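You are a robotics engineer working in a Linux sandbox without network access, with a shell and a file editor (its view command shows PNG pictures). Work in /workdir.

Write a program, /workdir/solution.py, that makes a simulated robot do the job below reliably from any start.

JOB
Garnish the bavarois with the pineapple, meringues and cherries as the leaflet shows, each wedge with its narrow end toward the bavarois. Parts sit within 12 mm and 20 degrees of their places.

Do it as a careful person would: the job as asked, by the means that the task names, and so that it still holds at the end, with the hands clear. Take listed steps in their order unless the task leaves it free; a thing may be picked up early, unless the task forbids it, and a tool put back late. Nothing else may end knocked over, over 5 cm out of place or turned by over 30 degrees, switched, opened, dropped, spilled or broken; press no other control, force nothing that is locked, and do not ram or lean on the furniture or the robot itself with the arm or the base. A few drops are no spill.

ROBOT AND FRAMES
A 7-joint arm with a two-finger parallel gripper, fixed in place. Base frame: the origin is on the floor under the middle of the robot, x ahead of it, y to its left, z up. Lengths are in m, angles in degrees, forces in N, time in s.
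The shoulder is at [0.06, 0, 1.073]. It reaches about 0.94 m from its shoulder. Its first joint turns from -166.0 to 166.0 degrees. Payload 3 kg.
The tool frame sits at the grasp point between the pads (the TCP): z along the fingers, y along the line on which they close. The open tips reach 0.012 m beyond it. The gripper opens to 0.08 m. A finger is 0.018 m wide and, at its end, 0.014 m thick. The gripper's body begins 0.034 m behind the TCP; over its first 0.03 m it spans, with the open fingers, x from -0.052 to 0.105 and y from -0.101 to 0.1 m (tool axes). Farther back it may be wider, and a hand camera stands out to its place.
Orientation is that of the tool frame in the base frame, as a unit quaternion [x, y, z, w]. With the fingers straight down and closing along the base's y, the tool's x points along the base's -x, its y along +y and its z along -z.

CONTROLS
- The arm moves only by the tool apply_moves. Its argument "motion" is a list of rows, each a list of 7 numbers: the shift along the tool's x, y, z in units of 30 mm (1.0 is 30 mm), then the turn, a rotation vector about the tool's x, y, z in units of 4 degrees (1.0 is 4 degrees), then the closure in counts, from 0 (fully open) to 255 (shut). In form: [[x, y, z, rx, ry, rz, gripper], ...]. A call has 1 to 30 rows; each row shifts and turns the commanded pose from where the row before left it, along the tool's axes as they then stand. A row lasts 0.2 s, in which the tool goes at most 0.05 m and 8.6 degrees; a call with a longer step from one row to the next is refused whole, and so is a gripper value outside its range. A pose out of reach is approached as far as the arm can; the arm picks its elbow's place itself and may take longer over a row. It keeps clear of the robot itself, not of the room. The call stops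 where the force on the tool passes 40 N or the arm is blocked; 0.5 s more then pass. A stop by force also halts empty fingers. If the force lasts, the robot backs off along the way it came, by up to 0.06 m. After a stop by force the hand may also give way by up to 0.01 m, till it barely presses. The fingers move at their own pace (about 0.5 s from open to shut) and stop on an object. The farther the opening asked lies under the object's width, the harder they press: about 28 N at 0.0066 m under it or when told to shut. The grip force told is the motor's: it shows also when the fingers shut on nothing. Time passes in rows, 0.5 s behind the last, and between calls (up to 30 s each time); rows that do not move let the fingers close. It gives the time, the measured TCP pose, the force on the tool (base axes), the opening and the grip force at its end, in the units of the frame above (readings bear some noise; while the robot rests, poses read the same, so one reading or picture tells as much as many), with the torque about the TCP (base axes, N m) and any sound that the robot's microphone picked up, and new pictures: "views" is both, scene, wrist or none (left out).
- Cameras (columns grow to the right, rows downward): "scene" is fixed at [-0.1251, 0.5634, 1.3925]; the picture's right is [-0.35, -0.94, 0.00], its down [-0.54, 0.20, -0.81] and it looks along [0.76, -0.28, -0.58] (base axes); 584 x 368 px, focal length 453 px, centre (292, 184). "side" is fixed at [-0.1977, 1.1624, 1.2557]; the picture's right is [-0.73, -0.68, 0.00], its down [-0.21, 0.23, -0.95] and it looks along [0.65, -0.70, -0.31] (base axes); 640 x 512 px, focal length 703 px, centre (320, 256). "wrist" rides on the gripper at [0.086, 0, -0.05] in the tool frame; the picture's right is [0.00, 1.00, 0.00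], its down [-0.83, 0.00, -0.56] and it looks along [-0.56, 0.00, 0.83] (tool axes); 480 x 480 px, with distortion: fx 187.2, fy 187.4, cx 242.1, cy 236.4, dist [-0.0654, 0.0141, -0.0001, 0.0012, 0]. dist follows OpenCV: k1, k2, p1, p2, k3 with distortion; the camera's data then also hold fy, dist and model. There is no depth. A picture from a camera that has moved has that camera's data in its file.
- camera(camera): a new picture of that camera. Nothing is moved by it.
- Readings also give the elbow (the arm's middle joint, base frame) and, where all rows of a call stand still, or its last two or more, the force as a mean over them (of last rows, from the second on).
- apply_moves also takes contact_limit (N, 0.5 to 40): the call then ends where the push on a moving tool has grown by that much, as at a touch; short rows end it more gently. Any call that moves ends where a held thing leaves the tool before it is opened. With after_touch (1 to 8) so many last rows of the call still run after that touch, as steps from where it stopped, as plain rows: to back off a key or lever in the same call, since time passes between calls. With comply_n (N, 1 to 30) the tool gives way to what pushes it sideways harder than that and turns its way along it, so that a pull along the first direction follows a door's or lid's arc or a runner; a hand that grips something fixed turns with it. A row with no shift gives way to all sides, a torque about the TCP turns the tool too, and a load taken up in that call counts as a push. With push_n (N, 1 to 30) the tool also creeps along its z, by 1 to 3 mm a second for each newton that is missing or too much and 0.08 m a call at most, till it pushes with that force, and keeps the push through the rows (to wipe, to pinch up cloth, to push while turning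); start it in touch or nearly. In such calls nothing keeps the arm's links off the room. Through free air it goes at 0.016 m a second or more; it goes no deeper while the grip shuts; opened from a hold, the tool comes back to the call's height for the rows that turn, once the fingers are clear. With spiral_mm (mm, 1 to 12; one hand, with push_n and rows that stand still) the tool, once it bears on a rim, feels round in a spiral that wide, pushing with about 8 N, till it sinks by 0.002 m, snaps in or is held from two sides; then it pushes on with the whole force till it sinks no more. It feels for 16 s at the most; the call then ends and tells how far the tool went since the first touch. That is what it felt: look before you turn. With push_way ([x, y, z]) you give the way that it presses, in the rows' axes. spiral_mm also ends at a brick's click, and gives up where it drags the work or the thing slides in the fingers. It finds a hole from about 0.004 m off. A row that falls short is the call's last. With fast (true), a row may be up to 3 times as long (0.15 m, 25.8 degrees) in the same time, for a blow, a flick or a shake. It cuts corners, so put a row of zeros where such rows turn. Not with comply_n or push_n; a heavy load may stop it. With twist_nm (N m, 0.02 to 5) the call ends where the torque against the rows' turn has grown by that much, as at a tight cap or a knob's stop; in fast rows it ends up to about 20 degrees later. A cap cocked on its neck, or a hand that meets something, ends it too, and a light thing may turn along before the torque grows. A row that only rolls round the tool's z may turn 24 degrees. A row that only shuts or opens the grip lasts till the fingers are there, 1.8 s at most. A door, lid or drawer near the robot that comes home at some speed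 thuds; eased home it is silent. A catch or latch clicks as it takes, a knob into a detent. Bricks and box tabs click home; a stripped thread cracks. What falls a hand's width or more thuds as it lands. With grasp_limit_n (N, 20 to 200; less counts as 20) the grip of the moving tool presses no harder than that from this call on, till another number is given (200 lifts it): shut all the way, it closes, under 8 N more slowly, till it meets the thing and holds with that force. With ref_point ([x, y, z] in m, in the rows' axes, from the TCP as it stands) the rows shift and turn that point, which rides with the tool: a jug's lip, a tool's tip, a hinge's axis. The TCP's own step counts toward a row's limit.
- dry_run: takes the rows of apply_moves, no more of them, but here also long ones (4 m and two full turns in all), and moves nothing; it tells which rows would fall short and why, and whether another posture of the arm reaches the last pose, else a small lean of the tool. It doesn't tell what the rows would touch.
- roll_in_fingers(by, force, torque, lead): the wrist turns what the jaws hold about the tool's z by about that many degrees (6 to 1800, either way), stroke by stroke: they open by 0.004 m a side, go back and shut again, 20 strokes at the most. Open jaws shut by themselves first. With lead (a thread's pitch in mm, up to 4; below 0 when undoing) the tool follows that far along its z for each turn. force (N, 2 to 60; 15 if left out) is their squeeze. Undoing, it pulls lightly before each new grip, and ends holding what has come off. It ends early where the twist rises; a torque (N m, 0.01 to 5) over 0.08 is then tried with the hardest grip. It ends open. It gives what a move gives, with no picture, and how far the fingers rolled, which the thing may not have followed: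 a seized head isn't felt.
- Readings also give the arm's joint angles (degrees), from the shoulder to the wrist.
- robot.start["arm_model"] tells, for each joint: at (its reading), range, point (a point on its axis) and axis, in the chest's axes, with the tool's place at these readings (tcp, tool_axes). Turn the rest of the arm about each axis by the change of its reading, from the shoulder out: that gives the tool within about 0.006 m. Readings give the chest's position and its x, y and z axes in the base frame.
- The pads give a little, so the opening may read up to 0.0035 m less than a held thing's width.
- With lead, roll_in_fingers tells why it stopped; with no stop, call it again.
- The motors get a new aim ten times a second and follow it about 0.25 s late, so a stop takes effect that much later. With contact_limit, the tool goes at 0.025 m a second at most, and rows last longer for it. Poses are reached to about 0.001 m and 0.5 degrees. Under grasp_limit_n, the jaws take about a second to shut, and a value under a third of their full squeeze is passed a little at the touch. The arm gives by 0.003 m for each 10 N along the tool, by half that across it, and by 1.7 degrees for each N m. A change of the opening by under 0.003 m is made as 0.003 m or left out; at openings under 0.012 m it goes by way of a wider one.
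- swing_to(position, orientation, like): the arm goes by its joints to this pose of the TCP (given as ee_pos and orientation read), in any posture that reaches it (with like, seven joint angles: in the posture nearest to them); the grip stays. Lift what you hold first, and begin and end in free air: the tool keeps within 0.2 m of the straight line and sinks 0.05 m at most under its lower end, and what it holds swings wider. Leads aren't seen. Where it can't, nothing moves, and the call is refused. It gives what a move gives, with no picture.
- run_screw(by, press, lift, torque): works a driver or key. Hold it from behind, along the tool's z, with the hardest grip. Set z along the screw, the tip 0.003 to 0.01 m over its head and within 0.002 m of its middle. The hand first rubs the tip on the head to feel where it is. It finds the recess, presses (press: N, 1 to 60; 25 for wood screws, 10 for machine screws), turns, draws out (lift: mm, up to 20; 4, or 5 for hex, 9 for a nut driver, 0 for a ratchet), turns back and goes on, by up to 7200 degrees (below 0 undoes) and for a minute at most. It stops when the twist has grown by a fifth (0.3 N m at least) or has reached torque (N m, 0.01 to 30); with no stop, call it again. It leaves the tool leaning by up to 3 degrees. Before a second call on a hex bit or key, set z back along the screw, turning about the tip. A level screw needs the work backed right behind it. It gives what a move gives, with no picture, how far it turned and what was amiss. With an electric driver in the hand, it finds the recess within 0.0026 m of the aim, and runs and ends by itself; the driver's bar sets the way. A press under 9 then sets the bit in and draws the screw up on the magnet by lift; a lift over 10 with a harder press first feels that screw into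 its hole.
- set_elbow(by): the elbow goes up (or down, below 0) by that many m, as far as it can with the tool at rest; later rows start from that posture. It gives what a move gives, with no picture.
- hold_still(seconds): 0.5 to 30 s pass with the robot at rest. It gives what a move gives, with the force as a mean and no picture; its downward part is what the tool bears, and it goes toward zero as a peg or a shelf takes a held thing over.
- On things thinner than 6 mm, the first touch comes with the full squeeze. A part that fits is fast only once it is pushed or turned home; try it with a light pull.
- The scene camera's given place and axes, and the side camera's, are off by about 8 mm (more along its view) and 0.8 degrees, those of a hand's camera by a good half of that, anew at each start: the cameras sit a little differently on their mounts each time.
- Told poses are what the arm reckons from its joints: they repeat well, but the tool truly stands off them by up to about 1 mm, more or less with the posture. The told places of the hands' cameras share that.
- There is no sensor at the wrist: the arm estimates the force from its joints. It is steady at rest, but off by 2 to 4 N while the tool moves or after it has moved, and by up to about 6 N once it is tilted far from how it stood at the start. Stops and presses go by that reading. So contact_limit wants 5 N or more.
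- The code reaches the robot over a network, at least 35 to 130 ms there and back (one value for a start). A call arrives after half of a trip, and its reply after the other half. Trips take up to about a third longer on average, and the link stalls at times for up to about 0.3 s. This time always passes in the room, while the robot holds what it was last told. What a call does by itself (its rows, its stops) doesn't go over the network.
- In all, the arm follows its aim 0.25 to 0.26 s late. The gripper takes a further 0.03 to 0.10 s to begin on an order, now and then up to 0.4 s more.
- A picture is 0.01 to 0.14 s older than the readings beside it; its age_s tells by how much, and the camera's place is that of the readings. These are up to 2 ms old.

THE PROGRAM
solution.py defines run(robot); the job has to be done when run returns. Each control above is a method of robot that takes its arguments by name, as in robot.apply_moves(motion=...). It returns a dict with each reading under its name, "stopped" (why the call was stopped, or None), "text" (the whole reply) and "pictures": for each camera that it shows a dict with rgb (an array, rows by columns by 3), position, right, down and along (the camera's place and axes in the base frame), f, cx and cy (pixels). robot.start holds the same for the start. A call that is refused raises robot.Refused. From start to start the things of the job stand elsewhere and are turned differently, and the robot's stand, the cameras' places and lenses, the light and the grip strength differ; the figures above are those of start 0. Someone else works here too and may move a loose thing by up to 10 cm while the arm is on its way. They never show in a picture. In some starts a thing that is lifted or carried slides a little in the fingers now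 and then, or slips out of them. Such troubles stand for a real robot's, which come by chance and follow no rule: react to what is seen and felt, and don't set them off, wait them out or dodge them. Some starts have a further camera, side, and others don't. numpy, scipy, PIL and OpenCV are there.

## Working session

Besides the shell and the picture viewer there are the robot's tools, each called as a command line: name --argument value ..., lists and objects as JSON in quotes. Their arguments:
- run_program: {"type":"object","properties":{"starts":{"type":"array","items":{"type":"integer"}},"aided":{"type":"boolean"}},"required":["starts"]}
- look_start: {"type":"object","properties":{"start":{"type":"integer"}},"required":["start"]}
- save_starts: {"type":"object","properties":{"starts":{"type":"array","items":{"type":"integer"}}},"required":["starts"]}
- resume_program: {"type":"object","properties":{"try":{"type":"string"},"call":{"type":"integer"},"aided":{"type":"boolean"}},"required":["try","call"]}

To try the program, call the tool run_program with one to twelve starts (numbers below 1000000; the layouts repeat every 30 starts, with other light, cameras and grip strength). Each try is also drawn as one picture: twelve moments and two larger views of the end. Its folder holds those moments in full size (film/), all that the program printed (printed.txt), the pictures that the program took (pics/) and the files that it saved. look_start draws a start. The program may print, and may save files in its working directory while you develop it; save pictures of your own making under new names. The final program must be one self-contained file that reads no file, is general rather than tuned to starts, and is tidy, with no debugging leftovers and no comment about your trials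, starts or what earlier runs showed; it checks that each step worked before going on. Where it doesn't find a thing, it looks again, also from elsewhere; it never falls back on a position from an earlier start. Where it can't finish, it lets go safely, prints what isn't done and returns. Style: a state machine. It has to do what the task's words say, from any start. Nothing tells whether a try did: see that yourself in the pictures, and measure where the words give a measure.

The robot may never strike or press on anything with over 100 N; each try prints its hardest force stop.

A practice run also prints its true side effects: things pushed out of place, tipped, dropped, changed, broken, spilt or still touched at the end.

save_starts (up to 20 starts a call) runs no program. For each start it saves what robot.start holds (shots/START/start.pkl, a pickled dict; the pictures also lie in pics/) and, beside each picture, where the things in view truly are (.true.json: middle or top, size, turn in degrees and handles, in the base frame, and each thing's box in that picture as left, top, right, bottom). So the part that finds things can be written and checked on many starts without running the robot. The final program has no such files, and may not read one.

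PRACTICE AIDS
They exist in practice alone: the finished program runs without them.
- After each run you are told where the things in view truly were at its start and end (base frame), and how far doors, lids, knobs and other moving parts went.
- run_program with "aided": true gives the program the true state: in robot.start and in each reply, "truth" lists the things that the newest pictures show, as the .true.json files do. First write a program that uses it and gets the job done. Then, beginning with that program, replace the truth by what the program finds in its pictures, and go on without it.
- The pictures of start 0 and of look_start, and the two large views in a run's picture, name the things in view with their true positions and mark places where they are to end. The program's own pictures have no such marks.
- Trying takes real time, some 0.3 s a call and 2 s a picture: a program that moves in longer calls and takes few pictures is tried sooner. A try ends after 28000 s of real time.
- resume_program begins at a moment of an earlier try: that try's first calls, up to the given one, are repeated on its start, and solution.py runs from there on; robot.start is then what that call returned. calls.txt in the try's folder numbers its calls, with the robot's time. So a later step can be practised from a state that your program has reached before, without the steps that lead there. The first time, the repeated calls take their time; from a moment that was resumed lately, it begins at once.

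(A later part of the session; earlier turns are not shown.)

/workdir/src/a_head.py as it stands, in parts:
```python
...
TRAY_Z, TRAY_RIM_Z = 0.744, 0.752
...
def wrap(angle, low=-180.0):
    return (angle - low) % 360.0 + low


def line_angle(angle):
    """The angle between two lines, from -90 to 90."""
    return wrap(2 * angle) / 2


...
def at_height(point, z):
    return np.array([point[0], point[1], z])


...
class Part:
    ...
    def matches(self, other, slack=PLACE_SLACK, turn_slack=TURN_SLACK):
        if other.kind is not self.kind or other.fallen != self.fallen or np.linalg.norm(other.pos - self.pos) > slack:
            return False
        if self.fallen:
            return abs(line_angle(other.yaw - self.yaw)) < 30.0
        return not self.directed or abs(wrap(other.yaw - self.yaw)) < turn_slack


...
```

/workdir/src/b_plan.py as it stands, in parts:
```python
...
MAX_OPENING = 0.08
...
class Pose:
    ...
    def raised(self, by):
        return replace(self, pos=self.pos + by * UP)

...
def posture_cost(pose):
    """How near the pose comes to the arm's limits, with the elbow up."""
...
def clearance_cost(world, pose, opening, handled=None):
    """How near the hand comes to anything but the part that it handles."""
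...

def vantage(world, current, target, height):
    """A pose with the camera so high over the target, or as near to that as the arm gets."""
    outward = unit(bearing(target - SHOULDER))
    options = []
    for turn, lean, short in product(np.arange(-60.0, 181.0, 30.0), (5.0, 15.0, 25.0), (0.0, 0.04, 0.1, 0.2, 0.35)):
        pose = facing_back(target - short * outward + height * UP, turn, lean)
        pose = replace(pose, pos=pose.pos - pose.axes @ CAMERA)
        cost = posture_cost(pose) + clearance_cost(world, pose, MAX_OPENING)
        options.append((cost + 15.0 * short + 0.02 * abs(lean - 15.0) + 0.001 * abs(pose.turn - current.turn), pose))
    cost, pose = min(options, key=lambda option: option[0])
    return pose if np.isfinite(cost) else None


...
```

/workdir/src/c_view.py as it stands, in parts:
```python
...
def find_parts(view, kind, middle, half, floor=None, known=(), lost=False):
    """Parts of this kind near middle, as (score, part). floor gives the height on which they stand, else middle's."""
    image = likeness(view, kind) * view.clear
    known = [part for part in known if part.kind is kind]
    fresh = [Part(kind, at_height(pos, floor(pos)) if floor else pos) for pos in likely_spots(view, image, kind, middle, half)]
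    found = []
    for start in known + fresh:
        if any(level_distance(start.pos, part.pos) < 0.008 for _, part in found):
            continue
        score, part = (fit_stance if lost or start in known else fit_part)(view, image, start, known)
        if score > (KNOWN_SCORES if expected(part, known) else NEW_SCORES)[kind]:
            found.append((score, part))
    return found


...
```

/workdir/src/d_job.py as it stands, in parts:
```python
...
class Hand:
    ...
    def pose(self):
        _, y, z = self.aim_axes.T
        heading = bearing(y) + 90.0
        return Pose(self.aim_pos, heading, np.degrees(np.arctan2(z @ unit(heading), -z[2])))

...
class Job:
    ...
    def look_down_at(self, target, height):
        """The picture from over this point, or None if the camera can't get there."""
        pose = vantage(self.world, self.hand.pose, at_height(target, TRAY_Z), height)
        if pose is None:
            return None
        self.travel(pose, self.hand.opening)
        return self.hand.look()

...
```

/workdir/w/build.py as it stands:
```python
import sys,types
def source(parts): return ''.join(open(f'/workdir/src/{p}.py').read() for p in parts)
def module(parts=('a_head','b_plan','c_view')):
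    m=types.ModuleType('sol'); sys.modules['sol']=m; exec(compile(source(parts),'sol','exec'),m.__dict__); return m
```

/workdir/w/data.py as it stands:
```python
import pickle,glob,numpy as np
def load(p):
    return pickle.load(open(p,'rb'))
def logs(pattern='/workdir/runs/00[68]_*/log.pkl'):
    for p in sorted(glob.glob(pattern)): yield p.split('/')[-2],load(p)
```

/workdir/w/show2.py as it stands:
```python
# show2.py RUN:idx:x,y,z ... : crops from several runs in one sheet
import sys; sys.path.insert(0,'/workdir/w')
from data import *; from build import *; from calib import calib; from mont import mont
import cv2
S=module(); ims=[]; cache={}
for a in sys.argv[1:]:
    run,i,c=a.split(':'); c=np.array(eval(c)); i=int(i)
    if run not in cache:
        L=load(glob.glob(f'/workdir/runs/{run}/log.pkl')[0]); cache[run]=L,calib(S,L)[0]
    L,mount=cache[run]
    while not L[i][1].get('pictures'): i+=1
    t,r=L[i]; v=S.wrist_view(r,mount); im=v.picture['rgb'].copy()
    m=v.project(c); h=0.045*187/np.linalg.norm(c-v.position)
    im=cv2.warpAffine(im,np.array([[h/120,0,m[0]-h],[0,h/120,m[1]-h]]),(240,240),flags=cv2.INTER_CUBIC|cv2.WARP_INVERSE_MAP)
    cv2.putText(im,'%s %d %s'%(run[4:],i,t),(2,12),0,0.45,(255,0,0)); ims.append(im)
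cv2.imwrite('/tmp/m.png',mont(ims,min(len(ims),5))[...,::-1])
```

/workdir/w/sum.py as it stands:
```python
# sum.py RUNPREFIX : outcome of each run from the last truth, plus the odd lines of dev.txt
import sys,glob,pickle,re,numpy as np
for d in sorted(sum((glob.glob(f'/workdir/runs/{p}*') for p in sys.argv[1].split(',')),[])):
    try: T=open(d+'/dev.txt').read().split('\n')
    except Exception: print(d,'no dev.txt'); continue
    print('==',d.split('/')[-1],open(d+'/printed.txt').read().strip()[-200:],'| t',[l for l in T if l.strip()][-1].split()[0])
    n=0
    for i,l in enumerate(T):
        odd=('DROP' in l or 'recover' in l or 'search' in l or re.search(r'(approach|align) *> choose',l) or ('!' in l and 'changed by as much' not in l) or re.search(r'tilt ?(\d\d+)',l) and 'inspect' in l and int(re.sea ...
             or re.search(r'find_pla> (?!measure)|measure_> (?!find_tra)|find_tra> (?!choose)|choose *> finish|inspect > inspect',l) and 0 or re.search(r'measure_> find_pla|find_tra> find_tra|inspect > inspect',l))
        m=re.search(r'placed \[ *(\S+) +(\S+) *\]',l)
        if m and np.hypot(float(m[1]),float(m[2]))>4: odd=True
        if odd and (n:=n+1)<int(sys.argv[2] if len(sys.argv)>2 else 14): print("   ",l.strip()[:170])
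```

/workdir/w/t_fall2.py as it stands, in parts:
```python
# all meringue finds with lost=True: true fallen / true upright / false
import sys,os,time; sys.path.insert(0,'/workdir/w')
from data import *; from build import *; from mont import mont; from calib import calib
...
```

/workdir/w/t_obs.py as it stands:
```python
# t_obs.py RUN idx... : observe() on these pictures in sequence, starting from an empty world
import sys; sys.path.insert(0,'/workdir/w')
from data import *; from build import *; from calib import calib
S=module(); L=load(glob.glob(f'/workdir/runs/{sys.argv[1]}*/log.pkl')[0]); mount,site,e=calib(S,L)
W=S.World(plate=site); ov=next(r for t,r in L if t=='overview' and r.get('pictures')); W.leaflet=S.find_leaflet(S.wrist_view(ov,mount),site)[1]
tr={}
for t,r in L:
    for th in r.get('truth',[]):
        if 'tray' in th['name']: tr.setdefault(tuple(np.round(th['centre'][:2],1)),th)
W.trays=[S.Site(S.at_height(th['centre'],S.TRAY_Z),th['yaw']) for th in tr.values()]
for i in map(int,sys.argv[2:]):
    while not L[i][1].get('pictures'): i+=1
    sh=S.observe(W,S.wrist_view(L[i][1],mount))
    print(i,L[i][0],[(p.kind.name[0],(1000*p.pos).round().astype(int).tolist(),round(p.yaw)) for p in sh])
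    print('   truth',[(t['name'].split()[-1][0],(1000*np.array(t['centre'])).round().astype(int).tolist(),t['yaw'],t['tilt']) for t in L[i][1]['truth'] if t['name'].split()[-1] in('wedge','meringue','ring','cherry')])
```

```bash
cd /workdir && cat > /tmp/e.py <<'E'
import sys; sys.path.insert(0,'/workdir/w'); from ed import *
sub(B,'''def vantage(world, current, target, height):''','''def vantage(world, current, target, height, opening):''')
sub(B,'''        cost = posture_cost(pose) + clearance_cost(world, pose, MAX_OPENING)
''','''        cost = posture_cost(pose) + clearance_cost(world, pose.raised(-0.015), opening)
''')
sub(B,'''    cost, pose = min(options, key=lambda option: option[0])''','''    cost, pose = min(options, key=first)''')
sub(D,'''at_height(target, TRAY_Z), height)
''','''at_height(target, TRAY_Z), height, self.hand.opening)
''')
sub(A,'''        if other.kind is not self.kind or other.fallen != self.fallen or np.linalg.norm(other.pos - self.pos) > slack:
            return False
        if self.fallen:
            return abs(line_angle(other.yaw - self.yaw)) < 30.0
        return not self.directed or abs(wrap(other.yaw - self.yaw)) < turn_slack
''','''        if other.kind is not self.kind or other.fallen != self.fallen:
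            return False
        distance = np.linalg.norm(other.pos - self.pos)
        if self.fallen:     # a part that lies is measured less well
            return distance < 2 * slack and abs(line_angle(other.yaw - self.yaw)) < 30.0
        return distance < slack and (not self.directed or abs(wrap(other.yaw - self.yaw)) < turn_slack)
''')
sub(C,'''    found = []
    for start in known + fresh:''','''    found, wary = [], lost or any(part.fallen for part in known)
    for start in known + fresh:''')
sub(C,'''(fit_stance if lost or start in known else fit_part)''','''(fit_stance if wary or start in known else fit_part)''')
E
python3 /tmp/e.py && python3 w/mk.py && cat w/t_fall2.py && cat w/mk.py
```

```text
1495 lines
# all meringue finds with lost=True: true fallen / true upright / false
import sys,os,time; sys.path.insert(0,'/workdir/w')
from data import *; from build import *; from mont import mont; from calib import calib
import pickle,cv2,collections
from multiprocessing import Pool
cv2.setNumThreads(1); S=module(); K={'meringue':S.MERINGUE,'wedge':S.WEDGE}[sys.argv[2]]
def one(path):
    L=load(path); mount,site,e=calib(S,L); W=S.World(plate=site); ov=next(r for t,r in L if t=='overview' and r.get('pictures')); W.leaflet=S.find_leaflet(S.wrist_view(ov,mount),site)[1]; tr={}; out=[]
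    for t,r in L:
        for th in r.get('truth',[]):
            if 'tray' in th['name']: tr.setdefault(tuple(np.round(th['centre'][:2],1)),th)
    W.trays=[S.Site(S.at_height(th['centre'],S.TRAY_Z),th['yaw']) for th in tr.values()]
    for i,(t,r) in [(i,x) for i,x in enumerate(L) if x[1].get('pictures') and x[0] in('data','search','recover','tray')][::int(sys.argv[3])]:
        v=S.wrist_view(r,mount); v.cover(S.leaflet_points(W.leaflet)); v.cover(site.pos+S.revolved([(S.FOOT_RADIUS-0.002,S.PLATE_Z),(S.TOP_RADIUS+0.001,S.TOP_Z)]))
        reach=np.sqrt(max(S.SIGHT**2-(v.position[2]-S.TRAY_Z)**2,0)); F=[(s,p) for s,p in S.find_parts(v,K,S.at_height(v.position,S.TRAY_Z),reach,W.floor_under,(),True) if S.exposure(v,p)>S.FAIR_VIEW]
        T=[x for x in r['truth'] if x['name'].endswith(K.name)]; ring=[x for x in r['truth'] if x['name'].endswith(' ring')]
        for s,p in F:
            x=min(T,key=lambda x:np.hypot(*(p.pos-x['centre'])[:2]),default=None); d=np.hypot(*(p.pos-x['centre'])[:2]) if x else 1
            if d>0.02 and any(np.hypot(*(p.pos-x['centre'])[:2])<0.027 for x in ring): continue
            u,w=np.clip(v.project(p.pos+0.01*S.UP).astype(int),40,440); im=cv2.resize(v.picture['rgb'][w-40:w+40,u-40:u+40],None,fx=1.5,fy=1.5); cv2.putText(im,'%s %d %.2f %s'%(path[-13:-8],i,s,'F'*p.fallen),(2,10),0,0.36,(255,0,0))
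            out.append((('false' if d>0.02 else 'lying' if x.get('tilt',0)>60 else 'standing')+('/F' if p.fallen else '/U')+('' if S.credible(W,s,p) else ' incredible'),s,im))
        for x in T:
            p=S.Part(K,S.at_height(x['centre'],0.744))
            if x.get('tilt',0)>60 and S.exposure(v,p)>0.98 and not any(S.level_distance(p.pos,q.pos)<0.02 for _,q in F): out.append(('lying/miss',0,None))
    return out
if __name__=='__main__':
    R=sum(Pool(2).map(one,sorted(sum((glob.glob(f'/workdir/runs/{p}*/log.pkl') for p in sys.argv[1].split(',')),[])),1),[]); G=collections.defaultdict(list)
    for r in R: G[r[0]].append(r[1])
    for k in sorted(G): print(k,len(G[k]),np.percentile(G[k],[0,25,50,75,100]).round(2))
    F=sorted([r for r in R if r[0] in('false/F','false/U','standing/F')],key=lambda r:-r[1])[:30]
    if F: cv2.imwrite('/tmp/m.png',mont([r[2] for r in F],10)[...,::-1])
import sys; sys.path.insert(0,'/workdir/w')
from build import source
P=['a_head','b_plan','c_view','d_job']+['dev_topple']*('topple' in sys.argv)+([] if 'final' in sys.argv else ['dev_wrap'])
s=source(P)
for a in sys.argv[1:]:
    if a.startswith('drop='): s=s.replace('_DROPS={} #DROPS','_DROPS=dict(zip(("wedge","meringue","ring","cherry"),map(int,%r)))'%a[5:])
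compile(s,'solution.py','exec'); open('/workdir/solution.py','w').write(s); print(len(s.split('\n')),'lines')
```

run_program --starts '[1,3,5,8,9,12,14,16,21,23,24,26]' --aided true

```text
start 1: the program ran to its end; ended at 447 s after 251 calls; force stops 0; side effects: none; picture: runs/037_start1/film.png
truly, at the start (base frame, m): pineapple ring middle [-0.001, 0.619, 0.751], turned -8.0 degrees; pineapple wedge middle [0.023, 0.465, 0.752], turned 12.0 degrees; meringue middle [0.627, 0.638, 0.757], turned 9.0 degrees; cocktail cherry middle [0.646, 0.521, 0.753], turned 9.0 degrees; pineapple wedge middle [-0.067, 0.477, 0.752], turned 92.0 degrees; meringue middle [0.538, 0.624, 0.757], turned 9.0 degrees; cocktail cherry middle [0.557, 0.506, 0.753], turned 9.0 degrees; pineapple wedge middle [0.033, 0.536, 0.752], turned -163.0 degrees; meringue middle [0.637, 0.577, 0.757], turned 9.0 degrees; cocktail cherry middle [0.655, 0.468, 0.753], turned 9.0 degrees; pineapple wedge middle [-0.057, 0.549, 0.752], turned -68.0 degrees; meringue middle [0.548, 0.562, 0.757], turned 9.0 degrees; cocktail cherry middle [0.566, 0.454, 0.753], turned 9.0 degrees; bavarois middle [0.315, 0.568, 0.779], turned 0.0 degrees; baking tray middle [-0.012, 0.545, 0.746], turned -8.0 degrees
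truly, at the end (base frame, m): pineapple ring middle [0.315, 0.567, 0.825], turned -30.0 degrees; pineapple wedge middle [0.315, 0.665, 0.756], turned 89.0 degrees; meringue middle [0.384, 0.5, 0.761], turned 93.0 degrees; cocktail cherry middle [0.285, 0.598, 0.822], turned -52.0 degrees; pineapple wedge middle [0.412, 0.567, 0.756], turned -2.0 degrees; meringue middle [0.246, 0.638, 0.761], turned -29.0 degrees; cocktail cherry middle [0.345, 0.538, 0.822], turned 76.0 degrees; pineapple wedge middle [0.219, 0.568, 0.756], turned 179.0 degrees; meringue middle [0.246, 0.501, 0.761], turned 9.0 degrees; cocktail cherry middle [0.285, 0.538, 0.822], turned -28.0 degrees; pineapple wedge middle [0.314, 0.47, 0.756], turned -89.0 degrees; meringue middle [0.384, 0.637, 0.761], turned -81.0 degrees; cocktail cherry middle [0.344, 0.597, 0.822], turned -29.0 degrees; bavarois middle [0.315, 0.568, 0.779], turned 0.0 degrees; leaflet middle [0.049, 0.846, 0.873], turned -7.0 degrees; baking tray middle [-0.012, 0.545, 0.746], turned -8.0 degrees
The bavarois is garnished.

start 3: the program ran to its end; ended at 462 s after 290 calls; force stops 0; side effects: none; picture: runs/037_start3/film.png
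truly, at the start (base frame, m): pineapple ring middle [0.112, 0.56, 0.751], turned -4.0 degrees; pineapple wedge middle [0.147, 0.407, 0.752], turned 16.0 degrees; meringue middle [0.69, 0.549, 0.757], turned 15.0 degrees; cocktail cherry middle [0.722, 0.434, 0.753], turned 15.0 degrees; pineapple wedge middle [0.057, 0.413, 0.752], turned 96.0 degrees; meringue middle [0.603, 0.525, 0.757], turned 15.0 degrees; cocktail cherry middle [0.635, 0.41, 0.753], turned 15.0 degrees; pineapple wedge middle [0.151, 0.479, 0.752], turned -159.0 degrees; meringue middle [0.707, 0.489, 0.757], turned 15.0 degrees; cocktail cherry middle [0.736, 0.383, 0.753], turned 15.0 degrees; pineapple wedge middle [0.062, 0.485, 0.752], turned -64.0 degrees; meringue middle [0.62, 0.465, 0.757], turned 15.0 degrees; cocktail cherry middle [0.649, 0.359, 0.753], turned 15.0 degrees; bavarois middle [0.365, 0.468, 0.779], turned 0.0 degrees; baking tray middle [0.669, 0.455, 0.746], turned 15.0 degrees; baking tray middle [0.107, 0.485, 0.746], turned -4.0 degrees
truly, at the end (base frame, m): pineapple ring middle [0.366, 0.467, 0.825], turned -33.0 degrees; pineapple wedge middle [0.267, 0.467, 0.756], turned 178.0 degrees; meringue middle [0.435, 0.397, 0.761], turned 178.0 degrees; cocktail cherry middle [0.335, 0.497, 0.822], turned 97.0 degrees; pineapple wedge middle [0.462, 0.467, 0.756], turned 0.0 degrees; meringue middle [0.432, 0.536, 0.761], turned -65.0 degrees; cocktail cherry middle [0.336, 0.438, 0.822], turned 0.0 degrees; pineapple wedge middle [0.362, 0.562, 0.756], turned 90.0 degrees; meringue middle [0.297, 0.536, 0.761], turned -45.0 degrees; cocktail cherry middle [0.395, 0.438, 0.822], turned 67.0 degrees; pineapple wedge middle [0.364, 0.368, 0.756], turned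 -90.0 degrees; meringue middle [0.295, 0.397, 0.761], turned 136.0 degrees; cocktail cherry middle [0.394, 0.497, 0.822], turned -30.0 degrees; bavarois middle [0.365, 0.468, 0.779], turned 0.0 degrees; baking tray middle [0.107, 0.485, 0.746], turned -4.0 degrees; leaflet middle [0.105, 0.765, 0.873], turned -6.0 degrees
The bavarois is garnished.

start 5: the program ran to its end; ended at 446 s after 253 calls; force stops 0; side effects: none; picture: runs/037_start5/film.png
truly, at the start (base frame, m): pineapple ring middle [0.034, 0.576, 0.751], turned 6.0 degrees; pineapple wedge middle [0.096, 0.432, 0.752], turned 26.0 degrees; meringue middle [0.611, 0.621, 0.757], turned 2.0 degrees; cocktail cherry middle [0.615, 0.502, 0.753], turned 2.0 degrees; pineapple wedge middle [0.006, 0.422, 0.752], turned 106.0 degrees; meringue middle [0.521, 0.617, 0.757], turned 2.0 degrees; cocktail cherry middle [0.525, 0.499, 0.753], turned 2.0 degrees; pineapple wedge middle [0.088, 0.503, 0.752], turned -149.0 degrees; meringue middle [0.613, 0.559, 0.757], turned 2.0 degrees; cocktail cherry middle [0.617, 0.449, 0.753], turned 2.0 degrees; pineapple wedge middle [-0.002, 0.493, 0.752], turned -54.0 degrees; meringue middle [0.523, 0.555, 0.757], turned 2.0 degrees; cocktail cherry middle [0.527, 0.446, 0.753], turned 2.0 degrees; bavarois middle [0.315, 0.518, 0.779], turned 0.0 degrees; baking tray middle [0.043, 0.501, 0.746], turned 6.0 degrees
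truly, at the end (base frame, m): pineapple ring middle [0.315, 0.516, 0.825], turned -24.0 degrees; pineapple wedge middle [0.411, 0.519, 0.756], turned -1.0 degrees; meringue middle [0.384, 0.45, 0.761], turned 32.0 degrees; cocktail cherry middle [0.345, 0.548, 0.822], turned -13.0 degrees; pineapple wedge middle [0.219, 0.518, 0.756], turned -180.0 degrees; meringue middle [0.385, 0.587, 0.761], turned 166.0 degrees; cocktail cherry middle [0.345, 0.489, 0.822], turned 69.0 degrees; pineapple wedge middle [0.315, 0.618, 0.756], turned 89.0 degrees; meringue middle [0.246, 0.449, 0.761], turned 9.0 degrees; cocktail cherry middle [0.286, 0.548, 0.822], turned 62.0 degrees; pineapple wedge middle [0.315, 0.42, 0.756], turned -91.0 degrees; meringue middle [0.246, 0.588, 0.761], turned 2.0 degrees; cocktail cherry middle [0.285, 0.488, 0.822], turned -29.0 degrees; bavarois middle [0.315, 0.518, 0.779], turned 0.0 degrees; baking tray middle [0.043, 0.501, 0.746], turned 6.0 degrees; leaflet middle [0.178, 0.842, 0.873], turned -18.0 degrees
truly, parts that move: white pizza box right back ear turns from 90 (shut) to 0 (open) degrees: 0 at the start, 0 to 0 on the way, 0 at the end; white pizza box right front ear turns from 90 (shut) to 0 (open) degrees: -0 at the start, -0 to -0 on the way, -0 at the end; white pizza box right side turns from 90 (shut) to 0 (open) degrees: 0 at the start, 0 to 0 on the way, 0 at the end
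The bavarois is garnished.

start 8: the program ran to its end; ended at 405 s after 238 calls; force stops 0; side effects: none; picture: runs/037_start8/film.png
truly, at the start (base frame, m): pineapple ring middle [0.367, 0.45, 0.751], turned -47.0 degrees; pineapple wedge middle [0.289, 0.315, 0.752], turned -27.0 degrees; meringue middle [0.822, 0.025, 0.757], turned -46.0 degrees; cocktail cherry middle [0.737, -0.058, 0.753], turned -46.0 degrees; pineapple wedge middle [0.227, 0.38, 0.752], turned 53.0 degrees; meringue middle [0.759, 0.089, 0.757], turned -46.0 degrees; cocktail cherry middle [0.674, 0.006, 0.753], turned -46.0 degrees; pineapple wedge middle [0.341, 0.364, 0.752], turned 158.0 degrees; meringue middle [0.778, -0.018, 0.757], turned -46.0 degrees; cocktail cherry middle [0.699, -0.095, 0.753], turned -46.0 degrees; pineapple wedge middle [0.28, 0.43, 0.752], turned -107.0 degrees; meringue middle [0.714, 0.046, 0.757], turned -46.0 degrees; cocktail cherry middle [0.636, -0.031, 0.753], turned -46.0 degrees; bavarois middle [0.554, 0.179, 0.779], turned -45.0 degrees; baking tray middle [0.73, -0.002, 0.746], turned -46.0 degrees
truly, at the end (base frame, m): pineapple ring middle [0.555, 0.178, 0.825], turned -76.0 degrees; pineapple wedge middle [0.486, 0.247, 0.756], turned 133.0 degrees; meringue middle [0.456, 0.178, 0.761], turned 60.0 degrees; cocktail cherry middle [0.554, 0.221, 0.822], turned 28.0 degrees; pineapple wedge middle [0.623, 0.109, 0.756], turned -44.0 degrees; meringue middle [0.555, 0.08, 0.761], turned 157.0 degrees; cocktail cherry middle [0.511, 0.178, 0.822], turned -71.0 degrees; pineapple wedge middle [0.624, 0.248, 0.756], turned 46.0 degrees; meringue middle [0.652, 0.178, 0.761], turned -128.0 degrees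; cocktail cherry middle [0.555, 0.137, 0.822], turned 15.0 degrees; pineapple wedge middle [0.485, 0.111, 0.756], turned -134.0 degrees; meringue middle [0.555, 0.276, 0.761], turned 37.0 degrees; cocktail cherry middle [0.596, 0.178, 0.822], turned -75.0 degrees; bavarois middle [0.554, 0.179, 0.779], turned -45.0 degrees; baking tray middle [0.73, -0.002, 0.746], turned -46.0 degrees; leaflet middle [0.676, 0.444, 0.873], turned -49.0 degrees
The bavarois is garnished.

start 9: the program ran to its end; ended at 460 s after 252 calls; force stops 0; side effects: none; picture: runs/037_start9/film.png
truly, at the start (base frame, m): pineapple ring middle [0.451, 0.527, 0.751], turned -62.0 degrees; pineapple wedge middle [0.339, 0.418, 0.752], turned -42.0 degrees; meringue middle [0.9, 0.074, 0.757], turned -42.0 degrees; cocktail cherry middle [0.82, -0.014, 0.753], turned -42.0 degrees; pineapple wedge middle [0.297, 0.497, 0.752], turned 38.0 degrees; meringue middle [0.834, 0.134, 0.757], turned -42.0 degrees; cocktail cherry middle [0.754, 0.046, 0.753], turned -42.0 degrees; pineapple wedge middle [0.403, 0.451, 0.752], turned 143.0 degrees; meringue middle [0.858, 0.028, 0.757], turned -42.0 degrees; cocktail cherry middle [0.784, -0.054, 0.753], turned -42.0 degrees; pineapple wedge middle [0.361, 0.531, 0.752], turned -122.0 degrees; meringue middle [0.792, 0.088, 0.757], turned -42.0 degrees; cocktail cherry middle [0.718, 0.007, 0.753], turned -42.0 degrees
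truly, at the end (base frame, m): pineapple ring middle [0.625, 0.248, 0.825], turned -63.0 degrees; pineapple wedge middle [0.555, 0.181, 0.756], turned -135.0 degrees; meringue middle [0.625, 0.153, 0.761], turned 24.0 degrees; cocktail cherry middle [0.583, 0.249, 0.822], turned -57.0 degrees; pineapple wedge middle [0.555, 0.319, 0.756], turned 135.0 degrees; meringue middle [0.723, 0.249, 0.761], turned 122.0 degrees; cocktail cherry middle [0.625, 0.292, 0.822], turned 24.0 degrees; pineapple wedge middle [0.693, 0.18, 0.756], turned -45.0 degrees; meringue middle [0.526, 0.25, 0.761], turned -41.0 degrees; cocktail cherry middle [0.667, 0.249, 0.822], turned -75.0 degrees; pineapple wedge middle [0.694, 0.318, 0.756], turned 45.0 degrees; meringue middle [0.625, 0.348, 0.761], turned -43.0 degrees; cocktail cherry middle [0.624, 0.208, 0.822], turned 17.0 degrees; bavarois middle [0.624, 0.25, 0.779], turned -45.0 degrees; leaflet middle [0.735, 0.558, 0.873], turned -44.0 degrees; baking tray middle [0.385, 0.492, 0.746], turned -62.0 degrees
The bavarois is garnished.

start 12: the program ran to its end; ended at 436 s after 244 calls; force stops 0; side effects: none; picture: runs/037_start12/film.png
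truly, at the start (base frame, m): pineapple ring middle [0.035, 0.58, 0.751], turned 9.0 degrees; pineapple wedge middle [0.102, 0.439, 0.752], turned 29.0 degrees; meringue middle [0.686, 0.593, 0.757], turned 12.0 degrees; cocktail cherry middle [0.71, 0.476, 0.753], turned 12.0 degrees; pineapple wedge middle [0.014, 0.425, 0.752], turned 109.0 degrees; meringue middle [0.598, 0.574, 0.757], turned 12.0 degrees; cocktail cherry middle [0.622, 0.458, 0.753], turned 12.0 degrees; pineapple wedge middle [0.092, 0.51, 0.752], turned -146.0 degrees; meringue middle [0.698, 0.532, 0.757], turned 12.0 degrees; cocktail cherry middle [0.721, 0.424, 0.753], turned 12.0 degrees; pineapple wedge middle [0.003, 0.497, 0.752], turned -51.0 degrees; meringue middle [0.61, 0.514, 0.757], turned 12.0 degrees; cocktail cherry middle [0.633, 0.406, 0.753], turned 12.0 degrees
truly, at the end (base frame, m): pineapple ring middle [0.366, 0.52, 0.825], turned -22.0 degrees; pineapple wedge middle [0.463, 0.519, 0.756], turned -3.0 degrees; meringue middle [0.436, 0.449, 0.761], turned 95.0 degrees; cocktail cherry middle [0.395, 0.548, 0.822], turned 2.0 degrees; pineapple wedge middle [0.268, 0.519, 0.756], turned 179.0 degrees; meringue middle [0.436, 0.588, 0.761], turned 109.0 degrees; cocktail cherry middle [0.335, 0.489, 0.823], turned -4.0 degrees; pineapple wedge middle [0.365, 0.618, 0.756], turned 88.0 degrees; meringue middle [0.295, 0.589, 0.761], turned -48.0 degrees; cocktail cherry middle [0.336, 0.548, 0.822], turned 61.0 degrees; pineapple wedge middle [0.365, 0.423, 0.756], turned -89.0 degrees; meringue middle [0.297, 0.45, 0.761], turned 94.0 degrees; cocktail cherry middle [0.395, 0.488, 0.822], turned 58.0 degrees; bavarois middle [0.365, 0.518, 0.779], turned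 0.0 degrees; baking tray middle [0.659, 0.5, 0.746], turned 12.0 degrees; leaflet middle [0.18, 0.802, 0.873], turned -6.0 degrees
The bavarois is garnished.

start 14: the program ran to its end; ended at 459 s after 256 calls; force stops 0; side effects: none; picture: runs/037_start14/film.png
truly, at the start (base frame, m): pineapple ring middle [0.161, 0.539, 0.751], turned -9.0 degrees; pineapple wedge middle [0.182, 0.384, 0.752], turned 11.0 degrees; meringue middle [0.747, 0.531, 0.757], turned 2.0 degrees; cocktail cherry middle [0.75, 0.412, 0.753], turned 2.0 degrees; pineapple wedge middle [0.093, 0.398, 0.752], turned 91.0 degrees; meringue middle [0.657, 0.528, 0.757], turned 2.0 degrees; cocktail cherry middle [0.66, 0.409, 0.753], turned 2.0 degrees; pineapple wedge middle [0.193, 0.455, 0.752], turned -164.0 degrees; meringue middle [0.749, 0.469, 0.757], turned 2.0 degrees; cocktail cherry middle [0.752, 0.359, 0.753], turned 2.0 degrees; pineapple wedge middle [0.104, 0.469, 0.752], turned -69.0 degrees; meringue middle [0.659, 0.466, 0.757], turned 2.0 degrees; cocktail cherry middle [0.662, 0.356, 0.753], turned 2.0 degrees; bavarois middle [0.415, 0.468, 0.779], turned 0.0 degrees; baking tray middle [0.149, 0.465, 0.746], turned -9.0 degrees
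truly, at the end (base frame, m): pineapple ring middle [0.414, 0.468, 0.825], turned -33.0 degrees; pineapple wedge middle [0.512, 0.467, 0.756], turned -1.0 degrees; meringue middle [0.482, 0.399, 0.761], turned 92.0 degrees; cocktail cherry middle [0.384, 0.498, 0.822], turned 90.0 degrees; pineapple wedge middle [0.415, 0.565, 0.756], turned 91.0 degrees; meringue middle [0.346, 0.539, 0.761], turned -155.0 degrees; cocktail cherry middle [0.444, 0.438, 0.822], turned 86.0 degrees; pineapple wedge middle [0.318, 0.468, 0.756], turned 179.0 degrees; meringue middle [0.483, 0.536, 0.761], turned -172.0 degrees; cocktail cherry middle [0.385, 0.439, 0.822], turned -31.0 degrees; pineapple wedge middle [0.414, 0.371, 0.756], turned -90.0 degrees; meringue middle [0.346, 0.4, 0.761], turned 90.0 degrees; cocktail cherry middle [0.444, 0.498, 0.822], turned -28.0 degrees; bavarois middle [0.415, 0.468, 0.779], turned 0.0 degrees; baking tray middle [0.149, 0.465, 0.746], turned -9.0 degrees; leaflet middle [0.141, 0.793, 0.873], turned -11.0 degrees
The bavarois is garnished.

start 16: the program ran to its end; ended at 425 s after 248 calls; force stops 0; side effects: none; picture: runs/037_start16/film.png
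truly, at the start (base frame, m): pineapple ring middle [0.451, 0.596, 0.751], turned -40.0 degrees; pineapple wedge middle [0.388, 0.453, 0.752], turned -20.0 degrees; meringue middle [0.917, 0.141, 0.757], turned -55.0 degrees; cocktail cherry middle [0.819, 0.073, 0.753], turned -55.0 degrees; pineapple wedge middle [0.32, 0.511, 0.752], turned 60.0 degrees; meringue middle [0.865, 0.215, 0.757], turned -55.0 degrees; cocktail cherry middle [0.768, 0.147, 0.753], turned -55.0 degrees; pineapple wedge middle [0.435, 0.508, 0.752], turned 165.0 degrees; meringue middle [0.866, 0.105, 0.757], turned -55.0 degrees; cocktail cherry middle [0.776, 0.042, 0.753], turned -55.0 degrees; pineapple wedge middle [0.366, 0.566, 0.752], turned -100.0 degrees; meringue middle [0.815, 0.179, 0.757], turned -55.0 degrees; cocktail cherry middle [0.724, 0.116, 0.753], turned -55.0 degrees; bavarois middle [0.624, 0.32, 0.779], turned -45.0 degrees; baking tray middle [0.402, 0.539, 0.746], turned -40.0 degrees
truly, at the end (base frame, m): pineapple ring middle [0.626, 0.32, 0.825], turned -56.0 degrees; pineapple wedge middle [0.556, 0.388, 0.756], turned 133.0 degrees; meringue middle [0.624, 0.22, 0.761], turned 23.0 degrees; cocktail cherry middle [0.666, 0.319, 0.822], turned -75.0 degrees; pineapple wedge middle [0.696, 0.388, 0.756], turned 44.0 degrees; meringue middle [0.527, 0.319, 0.761], turned -72.0 degrees; cocktail cherry middle [0.625, 0.362, 0.822], turned 17.0 degrees; pineapple wedge middle [0.692, 0.251, 0.756], turned -46.0 degrees; meringue middle [0.626, 0.417, 0.761], turned -137.0 degrees; cocktail cherry middle [0.582, 0.319, 0.822], turned -76.0 degrees; pineapple wedge middle [0.558, 0.252, 0.756], turned -135.0 degrees; meringue middle [0.722, 0.319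, 0.761], turned 133.0 degrees; cocktail cherry middle [0.625, 0.278, 0.822], turned 5.0 degrees; bavarois middle [0.624, 0.32, 0.779], turned -45.0 degrees; baking tray middle [0.822, 0.129, 0.746], turned -55.0 degrees; baking tray middle [0.402, 0.539, 0.746], turned -40.0 degrees
The bavarois is garnished.

start 21: the program ran to its end; ended at 437 s after 253 calls; force stops 0; side effects: none; picture: runs/037_start21/film.png
truly, at the start (base frame, m): pineapple ring middle [-0.012, 0.629, 0.751], turned -19.0 degrees; pineapple wedge middle [-0.019, 0.473, 0.752], turned 1.0 degrees; meringue middle [0.63, 0.652, 0.757], turned 8.0 degrees; cocktail cherry middle [0.647, 0.534, 0.753], turned 8.0 degrees; pineapple wedge middle [-0.104, 0.503, 0.752], turned 81.0 degrees; meringue middle [0.541, 0.639, 0.757], turned 8.0 degrees; cocktail cherry middle [0.558, 0.521, 0.753], turned 8.0 degrees; pineapple wedge middle [0.005, 0.541, 0.752], turned -174.0 degrees; meringue middle [0.639, 0.591, 0.757], turned 8.0 degrees; cocktail cherry middle [0.655, 0.482, 0.753], turned 8.0 degrees; pineapple wedge middle [-0.08, 0.571, 0.752], turned -79.0 degrees; meringue middle [0.55, 0.578, 0.757], turned 8.0 degrees; cocktail cherry middle [0.566, 0.469, 0.753], turned 8.0 degrees; bavarois middle [0.315, 0.568, 0.779], turned 0.0 degrees; baking tray middle [-0.037, 0.559, 0.746], turned -19.0 degrees; baking tray middle [0.598, 0.561, 0.746], turned 8.0 degrees
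truly, at the end (base frame, m): pineapple ring middle [0.314, 0.568, 0.825], turned -27.0 degrees; pineapple wedge middle [0.217, 0.566, 0.756], turned 179.0 degrees; meringue middle [0.245, 0.636, 0.761], turned -88.0 degrees; cocktail cherry middle [0.285, 0.597, 0.822], turned 84.0 degrees; pineapple wedge middle [0.316, 0.47, 0.756], turned -93.0 degrees; meringue middle [0.384, 0.498, 0.761], turned 67.0 degrees; cocktail cherry middle [0.286, 0.538, 0.822], turned -14.0 degrees; pineapple wedge middle [0.41, 0.567, 0.756], turned 1.0 degrees; meringue middle [0.247, 0.498, 0.761], turned 9.0 degrees; cocktail cherry middle [0.346, 0.597, 0.822], turned -29.0 degrees; pineapple wedge middle [0.314, 0.666, 0.756], turned 90.0 degrees; meringue middle [0.384, 0.637, 0.761], turned -91.0 degrees; cocktail cherry middle [0.344, 0.538, 0.822], turned 58.0 degrees; bavarois middle [0.315, 0.568, 0.779], turned 0.0 degrees; leaflet middle [0.119, 0.896, 0.873], turned 4.0 degrees; baking tray middle [-0.037, 0.559, 0.746], turned -19.0 degrees
The bavarois is garnished.

start 23: the program ran to its end; ended at 421 s after 248 calls; force stops 0; side effects: none; picture: runs/037_start23/film.png
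truly, at the start (base frame, m): pineapple ring middle [0.417, 0.47, 0.751], turned -36.0 degrees; pineapple wedge middle [0.365, 0.322, 0.752], turned -16.0 degrees; meringue middle [0.874, 0.061, 0.757], turned -35.0 degrees; cocktail cherry middle [0.806, -0.037, 0.753], turned -35.0 degrees; pineapple wedge middle [0.292, 0.375, 0.752], turned 64.0 degrees; meringue middle [0.8, 0.112, 0.757], turned -35.0 degrees; cocktail cherry middle [0.732, 0.014, 0.753], turned -35.0 degrees; pineapple wedge middle [0.407, 0.38, 0.752], turned 169.0 degrees; meringue middle [0.839, 0.01, 0.757], turned -35.0 degrees; cocktail cherry middle [0.776, -0.081, 0.753], turned -35.0 degrees; pineapple wedge middle [0.334, 0.433, 0.752], turned -96.0 degrees; meringue middle [0.765, 0.061, 0.757], turned -35.0 degrees; cocktail cherry middle [0.702, -0.029, 0.753], turned -35.0 degrees; bavarois middle [0.589, 0.214, 0.779], turned -45.0 degrees
truly, at the end (base frame, m): pineapple ring middle [0.59, 0.215, 0.825], turned -62.0 degrees; pineapple wedge middle [0.657, 0.284, 0.756], turned 43.0 degrees; meringue middle [0.588, 0.116, 0.761], turned 19.0 degrees; cocktail cherry middle [0.546, 0.214, 0.822], turned -49.0 degrees; pineapple wedge middle [0.519, 0.281, 0.756], turned 134.0 degrees; meringue middle [0.492, 0.214, 0.761], turned 73.0 degrees; cocktail cherry middle [0.588, 0.172, 0.822], turned 41.0 degrees; pineapple wedge middle [0.657, 0.145, 0.756], turned -46.0 degrees; meringue middle [0.686, 0.215, 0.761], turned -141.0 degrees; cocktail cherry middle [0.632, 0.214, 0.822], turned -74.0 degrees; pineapple wedge middle [0.52, 0.146, 0.756], turned -135.0 degrees; meringue middle [0.588, 0.313, 0.761], turned 3.0 degrees; cocktail cherry middle [0.588, 0.256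, 0.822], turned 11.0 degrees; bavarois middle [0.589, 0.214, 0.779], turned -45.0 degrees; baking tray middle [0.789, 0.016, 0.746], turned -35.0 degrees; baking tray middle [0.373, 0.409, 0.746], turned -36.0 degrees
The bavarois is garnished.

start 24: the program ran to its end; ended at 411 s after 259 calls; force stops 0; side effects: none; picture: runs/037_start24/film.png
truly, at the start (base frame, m): pineapple ring middle [0.427, 0.495, 0.751], turned -36.0 degrees; pineapple wedge middle [0.375, 0.347, 0.752], turned -16.0 degrees; meringue middle [0.885, 0.059, 0.757], turned -36.0 degrees; cocktail cherry middle [0.815, -0.037, 0.753], turned -36.0 degrees; pineapple wedge middle [0.302, 0.401, 0.752], turned 64.0 degrees; meringue middle [0.813, 0.112, 0.757], turned -36.0 degrees; cocktail cherry middle [0.742, 0.016, 0.753], turned -36.0 degrees; pineapple wedge middle [0.417, 0.405, 0.752], turned 169.0 degrees; meringue middle [0.848, 0.009, 0.757], turned -36.0 degrees; cocktail cherry middle [0.783, -0.08, 0.753], turned -36.0 degrees; pineapple wedge middle [0.345, 0.459, 0.752], turned -96.0 degrees; meringue middle [0.776, 0.062, 0.757], turned -36.0 degrees; cocktail cherry middle [0.711, -0.026, 0.753], turned -36.0 degrees; baking tray middle [0.383, 0.434, 0.746], turned -36.0 degrees; bavarois middle [0.589, 0.214, 0.779], turned -45.0 degrees
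truly, at the end (base frame, m): pineapple ring middle [0.588, 0.214, 0.825], turned -60.0 degrees; pineapple wedge middle [0.659, 0.285, 0.756], turned 45.0 degrees; meringue middle [0.588, 0.113, 0.761], turned 22.0 degrees; cocktail cherry middle [0.589, 0.257, 0.822], turned 43.0 degrees; pineapple wedge middle [0.656, 0.144, 0.756], turned -44.0 degrees; meringue middle [0.49, 0.214, 0.761], turned 71.0 degrees; cocktail cherry middle [0.588, 0.172, 0.822], turned 31.0 degrees; pineapple wedge middle [0.519, 0.283, 0.756], turned 134.0 degrees; meringue middle [0.588, 0.311, 0.761], turned -126.0 degrees; cocktail cherry middle [0.631, 0.215, 0.822], turned -74.0 degrees; pineapple wedge middle [0.519, 0.146, 0.756], turned -134.0 degrees; meringue middle [0.686, 0.213, 0.761], turned -127.0 degrees; cocktail cherry middle [0.547, 0.215, 0.822], turned -74.0 degrees; bavarois middle [0.589, 0.214, 0.779], turned -45.0 degrees; baking tray middle [0.383, 0.434, 0.746], turned -36.0 degrees; leaflet middle [0.64, 0.644, 0.873], turned -29.0 degrees
The bavarois is garnished.

start 26: the program ran to its end; ended at 469 s after 263 calls; force stops 0; side effects: none; picture: runs/037_start26/film.png
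truly, at the start (base frame, m): pineapple ring middle [0.002, 0.584, 0.751], turned -17.0 degrees; pineapple wedge middle [0.002, 0.428, 0.752], turned 3.0 degrees; meringue middle [0.654, 0.603, 0.757], turned 10.0 degrees; cocktail cherry middle [0.674, 0.486, 0.753], turned 10.0 degrees; pineapple wedge middle [-0.085, 0.454, 0.752], turned 83.0 degrees; meringue middle [0.565, 0.588, 0.757], turned 10.0 degrees; cocktail cherry middle [0.585, 0.471, 0.753], turned 10.0 degrees; pineapple wedge middle [0.023, 0.497, 0.752], turned -172.0 degrees; meringue middle [0.664, 0.542, 0.757], turned 10.0 degrees; cocktail cherry middle [0.683, 0.434, 0.753], turned 10.0 degrees; pineapple wedge middle [-0.064, 0.523, 0.752], turned -77.0 degrees; meringue middle [0.576, 0.527, 0.757], turned 10.0 degrees; cocktail cherry middle [0.594, 0.419, 0.753], turned 10.0 degrees; bavarois middle [0.315, 0.518, 0.779], turned 0.0 degrees; baking tray middle [0.624, 0.512, 0.746], turned 10.0 degrees
truly, at the end (base frame, m): pineapple ring middle [0.316, 0.516, 0.825], turned -25.0 degrees; pineapple wedge middle [0.217, 0.518, 0.756], turned 178.0 degrees; meringue middle [0.386, 0.447, 0.761], turned 69.0 degrees; cocktail cherry middle [0.286, 0.547, 0.822], turned -43.0 degrees; pineapple wedge middle [0.414, 0.516, 0.756], turned 1.0 degrees; meringue middle [0.383, 0.585, 0.761], turned 107.0 degrees; cocktail cherry middle [0.345, 0.548, 0.822], turned -5.0 degrees; pineapple wedge middle [0.316, 0.614, 0.756], turned 90.0 degrees; meringue middle [0.246, 0.449, 0.761], turned 16.0 degrees; cocktail cherry middle [0.344, 0.488, 0.822], turned 55.0 degrees; pineapple wedge middle [0.315, 0.419, 0.756], turned -89.0 degrees; meringue middle [0.246, 0.586, 0.761], turned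 9.0 degrees; cocktail cherry middle [0.286, 0.488, 0.822], turned -34.0 degrees; bavarois middle [0.315, 0.518, 0.779], turned 0.0 degrees; baking tray middle [-0.02, 0.513, 0.746], turned -17.0 degrees; leaflet middle [0.019, 0.849, 0.873], turned -2.0 degrees
The bavarois is garnished.
```

```bash
cd /workdir && python3 w/sum.py 037 8; cat w/endstate.py; cp -r src src_bak_037
```

```text
== 037_start1 The bavarois is garnished. | t 447
    246  135 approach> choose   err [ -1.9 -62. ] n 4314
    246  138 choose  > search
    258  138 search  > choose    n 4414
== 037_start12 The bavarois is garnished. | t 435
== 037_start14 The bavarois is garnished. | t 459
== 037_start16 The bavarois is garnished. | t 425
== 037_start21 The bavarois is garnished. | t 436
    54   22 approach> choose   err [58.2 -6.6] y-9 n 4514
== 037_start23 The bavarois is garnished. | t 421
== 037_start24 The bavarois is garnished. | t 411
== 037_start26 The bavarois is garnished. | t 469
    135   65 approach> choose   err [ 8.1 53.3] y1 n 3414
    135   67 choose  > search
    139   67 search  > choose    n 4414
== 037_start3 The bavarois is garnished. | t 462
    122   63 inspect > choose   placed [-1.9 -3.7] y-0 n 4414
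    300  153 grasp   > recover  open 21.6/0.1 rel [ 62.5 -32.5 -22.2] tilt 0
    308  194 recover > choose    n 4414
== 037_start5 The bavarois is garnished. | t 445
    244  130 approach> choose   err [-0.  -0.5] n 4414
    252  132 approach> choose   err [ 3. 10.] n 4414
== 037_start8 The bavarois is garnished. | t 405
== 037_start9 The bavarois is garnished. | t 460
# endstate.py RUN : last true state of each garnish relative to the plate
import sys; sys.path.insert(0,'/workdir/w')
from data import *
for d in sorted(glob.glob(f'/workdir/runs/{sys.argv[1]}*')):
    L=load(d+'/log.pkl'); 
    print(d.split('/')[-1]); seen=set()
    for i,(t,r) in enumerate(L):
        T=r.get('truth',[]); b=[x for x in T if 'bavarois' in x['name']]
        if b: B=np.array(b[0]['centre'])
        for x in T:
            if x['name'].split()[-1] in('wedge','meringue','ring','cherry') and t in('search','recover') and r.get('pictures'):
                c=np.array(x['centre']); rr=np.hypot(*(c-B)[:2])
                if (0.06<rr<0.095 or x['tilt']>15 and 'cherry' not in x['name']) and (k:=(x['name'],*np.round(c,2))) not in seen:
                    seen.add(k); print('  ',i,t,x['name'],c,'r %.4f'%rr,'tilt',x['tilt'],'yaw',x['yaw'],x.get('size'))
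```

```bash
cd /workdir && grep -v '!' runs/037_start5/dev.txt | awk '$1>=232 && $1<=290' | cut -c1-150; echo; awk '$1>=270 && $1<=330 || /!/' runs/037_start3/dev.txt | cut -c1-190 | head -20; echo; grep -v '!' runs/037_start21/dev.txt | awk '$1>=30 && $1<=90' | cut -c1-150
```

```text
  234  125 place   > inspect  
  236  128 inspect > choose   placed [ 0.  -0.3] n 4414
  236  130 choose  > approach meringue [0.611 0.622 0.744] -> [0.385 0.449 0.748] cost 0.78 lean -25 h 17.7 turn 26 80
  244  130 approach> choose   err [-0.  -0.5] n 4414
  244  132 choose  > approach meringue [0.608 0.611 0.744] -> [0.385 0.588 0.748] cost 0.67 lean 20 h 17.4 turn 169 -16
  252  132 approach> choose   err [ 3. 10.] n 4414
  252  134 choose  > approach meringue [0.52  0.618 0.744] -> [0.385 0.588 0.748] cost 0.87 lean 15 h 16.9 turn 186 -16
  256  134 approach> align    err [-0.9  0.2] n 4414
  259  136 align   > grasp    err [-0.7  0.2] n 4414
  275  138 grasp   > carry    open 27.3/2.2 rel [-0.  -0.3  4.8] tilt 0
  283  153 carry   > place    open 27.3/1.9 rel [1.  0.3 4.1] tilt 0
  288  155 place   > inspect  
  290  158 inspect > choose   placed [ 0.4 -0.8] n 4414
  290  160 choose  > approach meringue [0.612 0.621 0.744] -> [0.385 0.449 0.748] cost 1.12 lean 40 h 18.0 turn -123 -98

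  300  153 grasp   > recover  open 21.6/0.1 rel [ 62.5 -32.5 -22.2] tilt 0
  308  194 recover > choose    n 4414
  308  198 choose  > approach meringue [0.711 0.478 0.744] -> [0.434 0.399 0.748] cost 0.67 lean 25 h 17.7 turn 113 -91
  312  198 approach> align    err [2.1 0.7] n 4414
  314  200 align   > grasp    err [1.9 0.7] n 4414
  327  202 grasp   > carry    open 27.2/1.4 rel [0.1 0.7 6.3] tilt 0

   46   11 find_tra> choose    n 4414
   46   22 choose  > approach wedge [-0.105  0.501  0.744] -> [0.217 0.566 0.748] cost 0.38 lean 20 h 16.4 turn -28 105
   54   22 approach> choose   err [58.2 -6.6] y-9 n 4514
   54   24 choose  > approach wedge [0.004 0.54  0.744] -> [0.413 0.567 0.748] cost 0.39 lean 20 h 16.4 turn 90 -57
   60   24 approach> align    err [1.2 1.2] y-1 n 4514
   63   26 align   > grasp    err [1.  1.2] y0 n 4514
   70   28 grasp   > carry    open 24.4/16.2 rel [ 0.1 -0.7  8.9] tilt 0
   77   32 carry   > place    open 24.4/15.8 rel [0.8 0.8 9.3] tilt 0
   82   34 place   > inspect  
   84   37 inspect > choose   placed [-3.  0.] y1 n 4514
   84   39 choose  > approach wedge [-0.08   0.571  0.744] -> [0.315 0.665 0.748] cost 0.55 lean 15 h 15.9 turn 176 21
```

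```bash
cd /workdir && python3 w/show2.py 037_start5:130:0.611,0.621,0.755 037_start5:132:0.611,0.621,0.755 037_start5:134:0.611,0.621,0.755 037_start5:160:0.611,0.621,0.755 037_start21:22:0,0.5,0.755;  cp /tmp/m.png /tmp/m1.png; python3 w/t_obs.py 037_start5 130 132 | cut -c1-400;  python3 w/t_obs.py 037_start21 22 | cut -c1-600; grep -v '!' runs/037_start3/dev.txt | awk '$1>=245 && $1<=300' | cut -c1-150
```

```text
131 hover []
   truth [('r', [34, 576, 751], 6.0, 0), ('w', [411, 519, 756], -1.0, 0), ('m', [611, 621, 757], 2.0, 0), ('c', [615, 502, 753], 2.0, 0), ('w', [219, 518, 756], -180.0, 0), ('m', [521, 617, 757], 2.0, 0), ('c', [525, 499, 753], 2.0, 0), ('w', [315, 618, 756], 89.0, 0), ('m', [246, 449, 761], 9.0, 0), ('c', [617, 449, 753], 2.0, 0), ('w', [315, 420, 756], -91.0, 0), ('m', [246, 588, 761], 2.0, 0), 
133 hover [('m', [612, 621, 744], 0)]
   truth [('r', [34, 576, 751], 6.0, 0), ('w', [411, 519, 756], -1.0, 0), ('m', [611, 621, 757], 2.0, 0), ('c', [615, 502, 753], 2.0, 0), ('w', [219, 518, 756], -180.0, 0), ('m', [521, 617, 757], 2.0, 0), ('c', [525, 499, 753], 2.0, 0), ('w', [315, 618, 756], 89.0, 0), ('m', [246, 449, 761], 9.0, 0), ('c', [617, 449, 753], 2.0, 0), ('w', [315, 420, 756], -91.0, 0), ('m', [246, 588, 761], 2.0, 0), 
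23 hover [('w', [-81, 571, 744], -78), ('w', [-20, 473, 744], 0), ('w', [-47, 492, 744], 72), ('m', [-125, 349, 740], 0)]
   truth [('r', [-12, 629, 751], -19.0, 0), ('w', [-19, 473, 752], 1.0, 0), ('m', [630, 652, 757], 8.0, 0), ('c', [647, 534, 753], 8.0, 0), ('w', [-47, 494, 752], 71.0, 0), ('m', [541, 639, 757], 8.0, 0), ('c', [558, 521, 753], 8.0, 0), ('w', [5, 541, 752], -174.0, 0), ('m', [639, 591, 757], 8.0, 0), ('c', [655, 482, 753], 8.0, 0), ('w', [-80, 571, 752], -79.0, 0), ('m', [550, 578, 757], 8.0, 0), ('c', [566, 469, 753], 8.0, 0)]
  249  144 place   > inspect  
  251  147 inspect > choose   placed [-0.  -1.3] n 4414
  251  149 choose  > approach meringue [0.688 0.549 0.744] -> [0.434 0.399 0.748] cost 0.92 lean -25 h 17.7 turn 41 88
  258  149 approach> align    err [ 15.8 -45.5] n 4514
  260  151 align   > grasp    err [ 23.8 -71.5] n 4514
  300  153 grasp   > recover  open 21.6/0.1 rel [ 62.5 -32.5 -22.2] tilt 0
```

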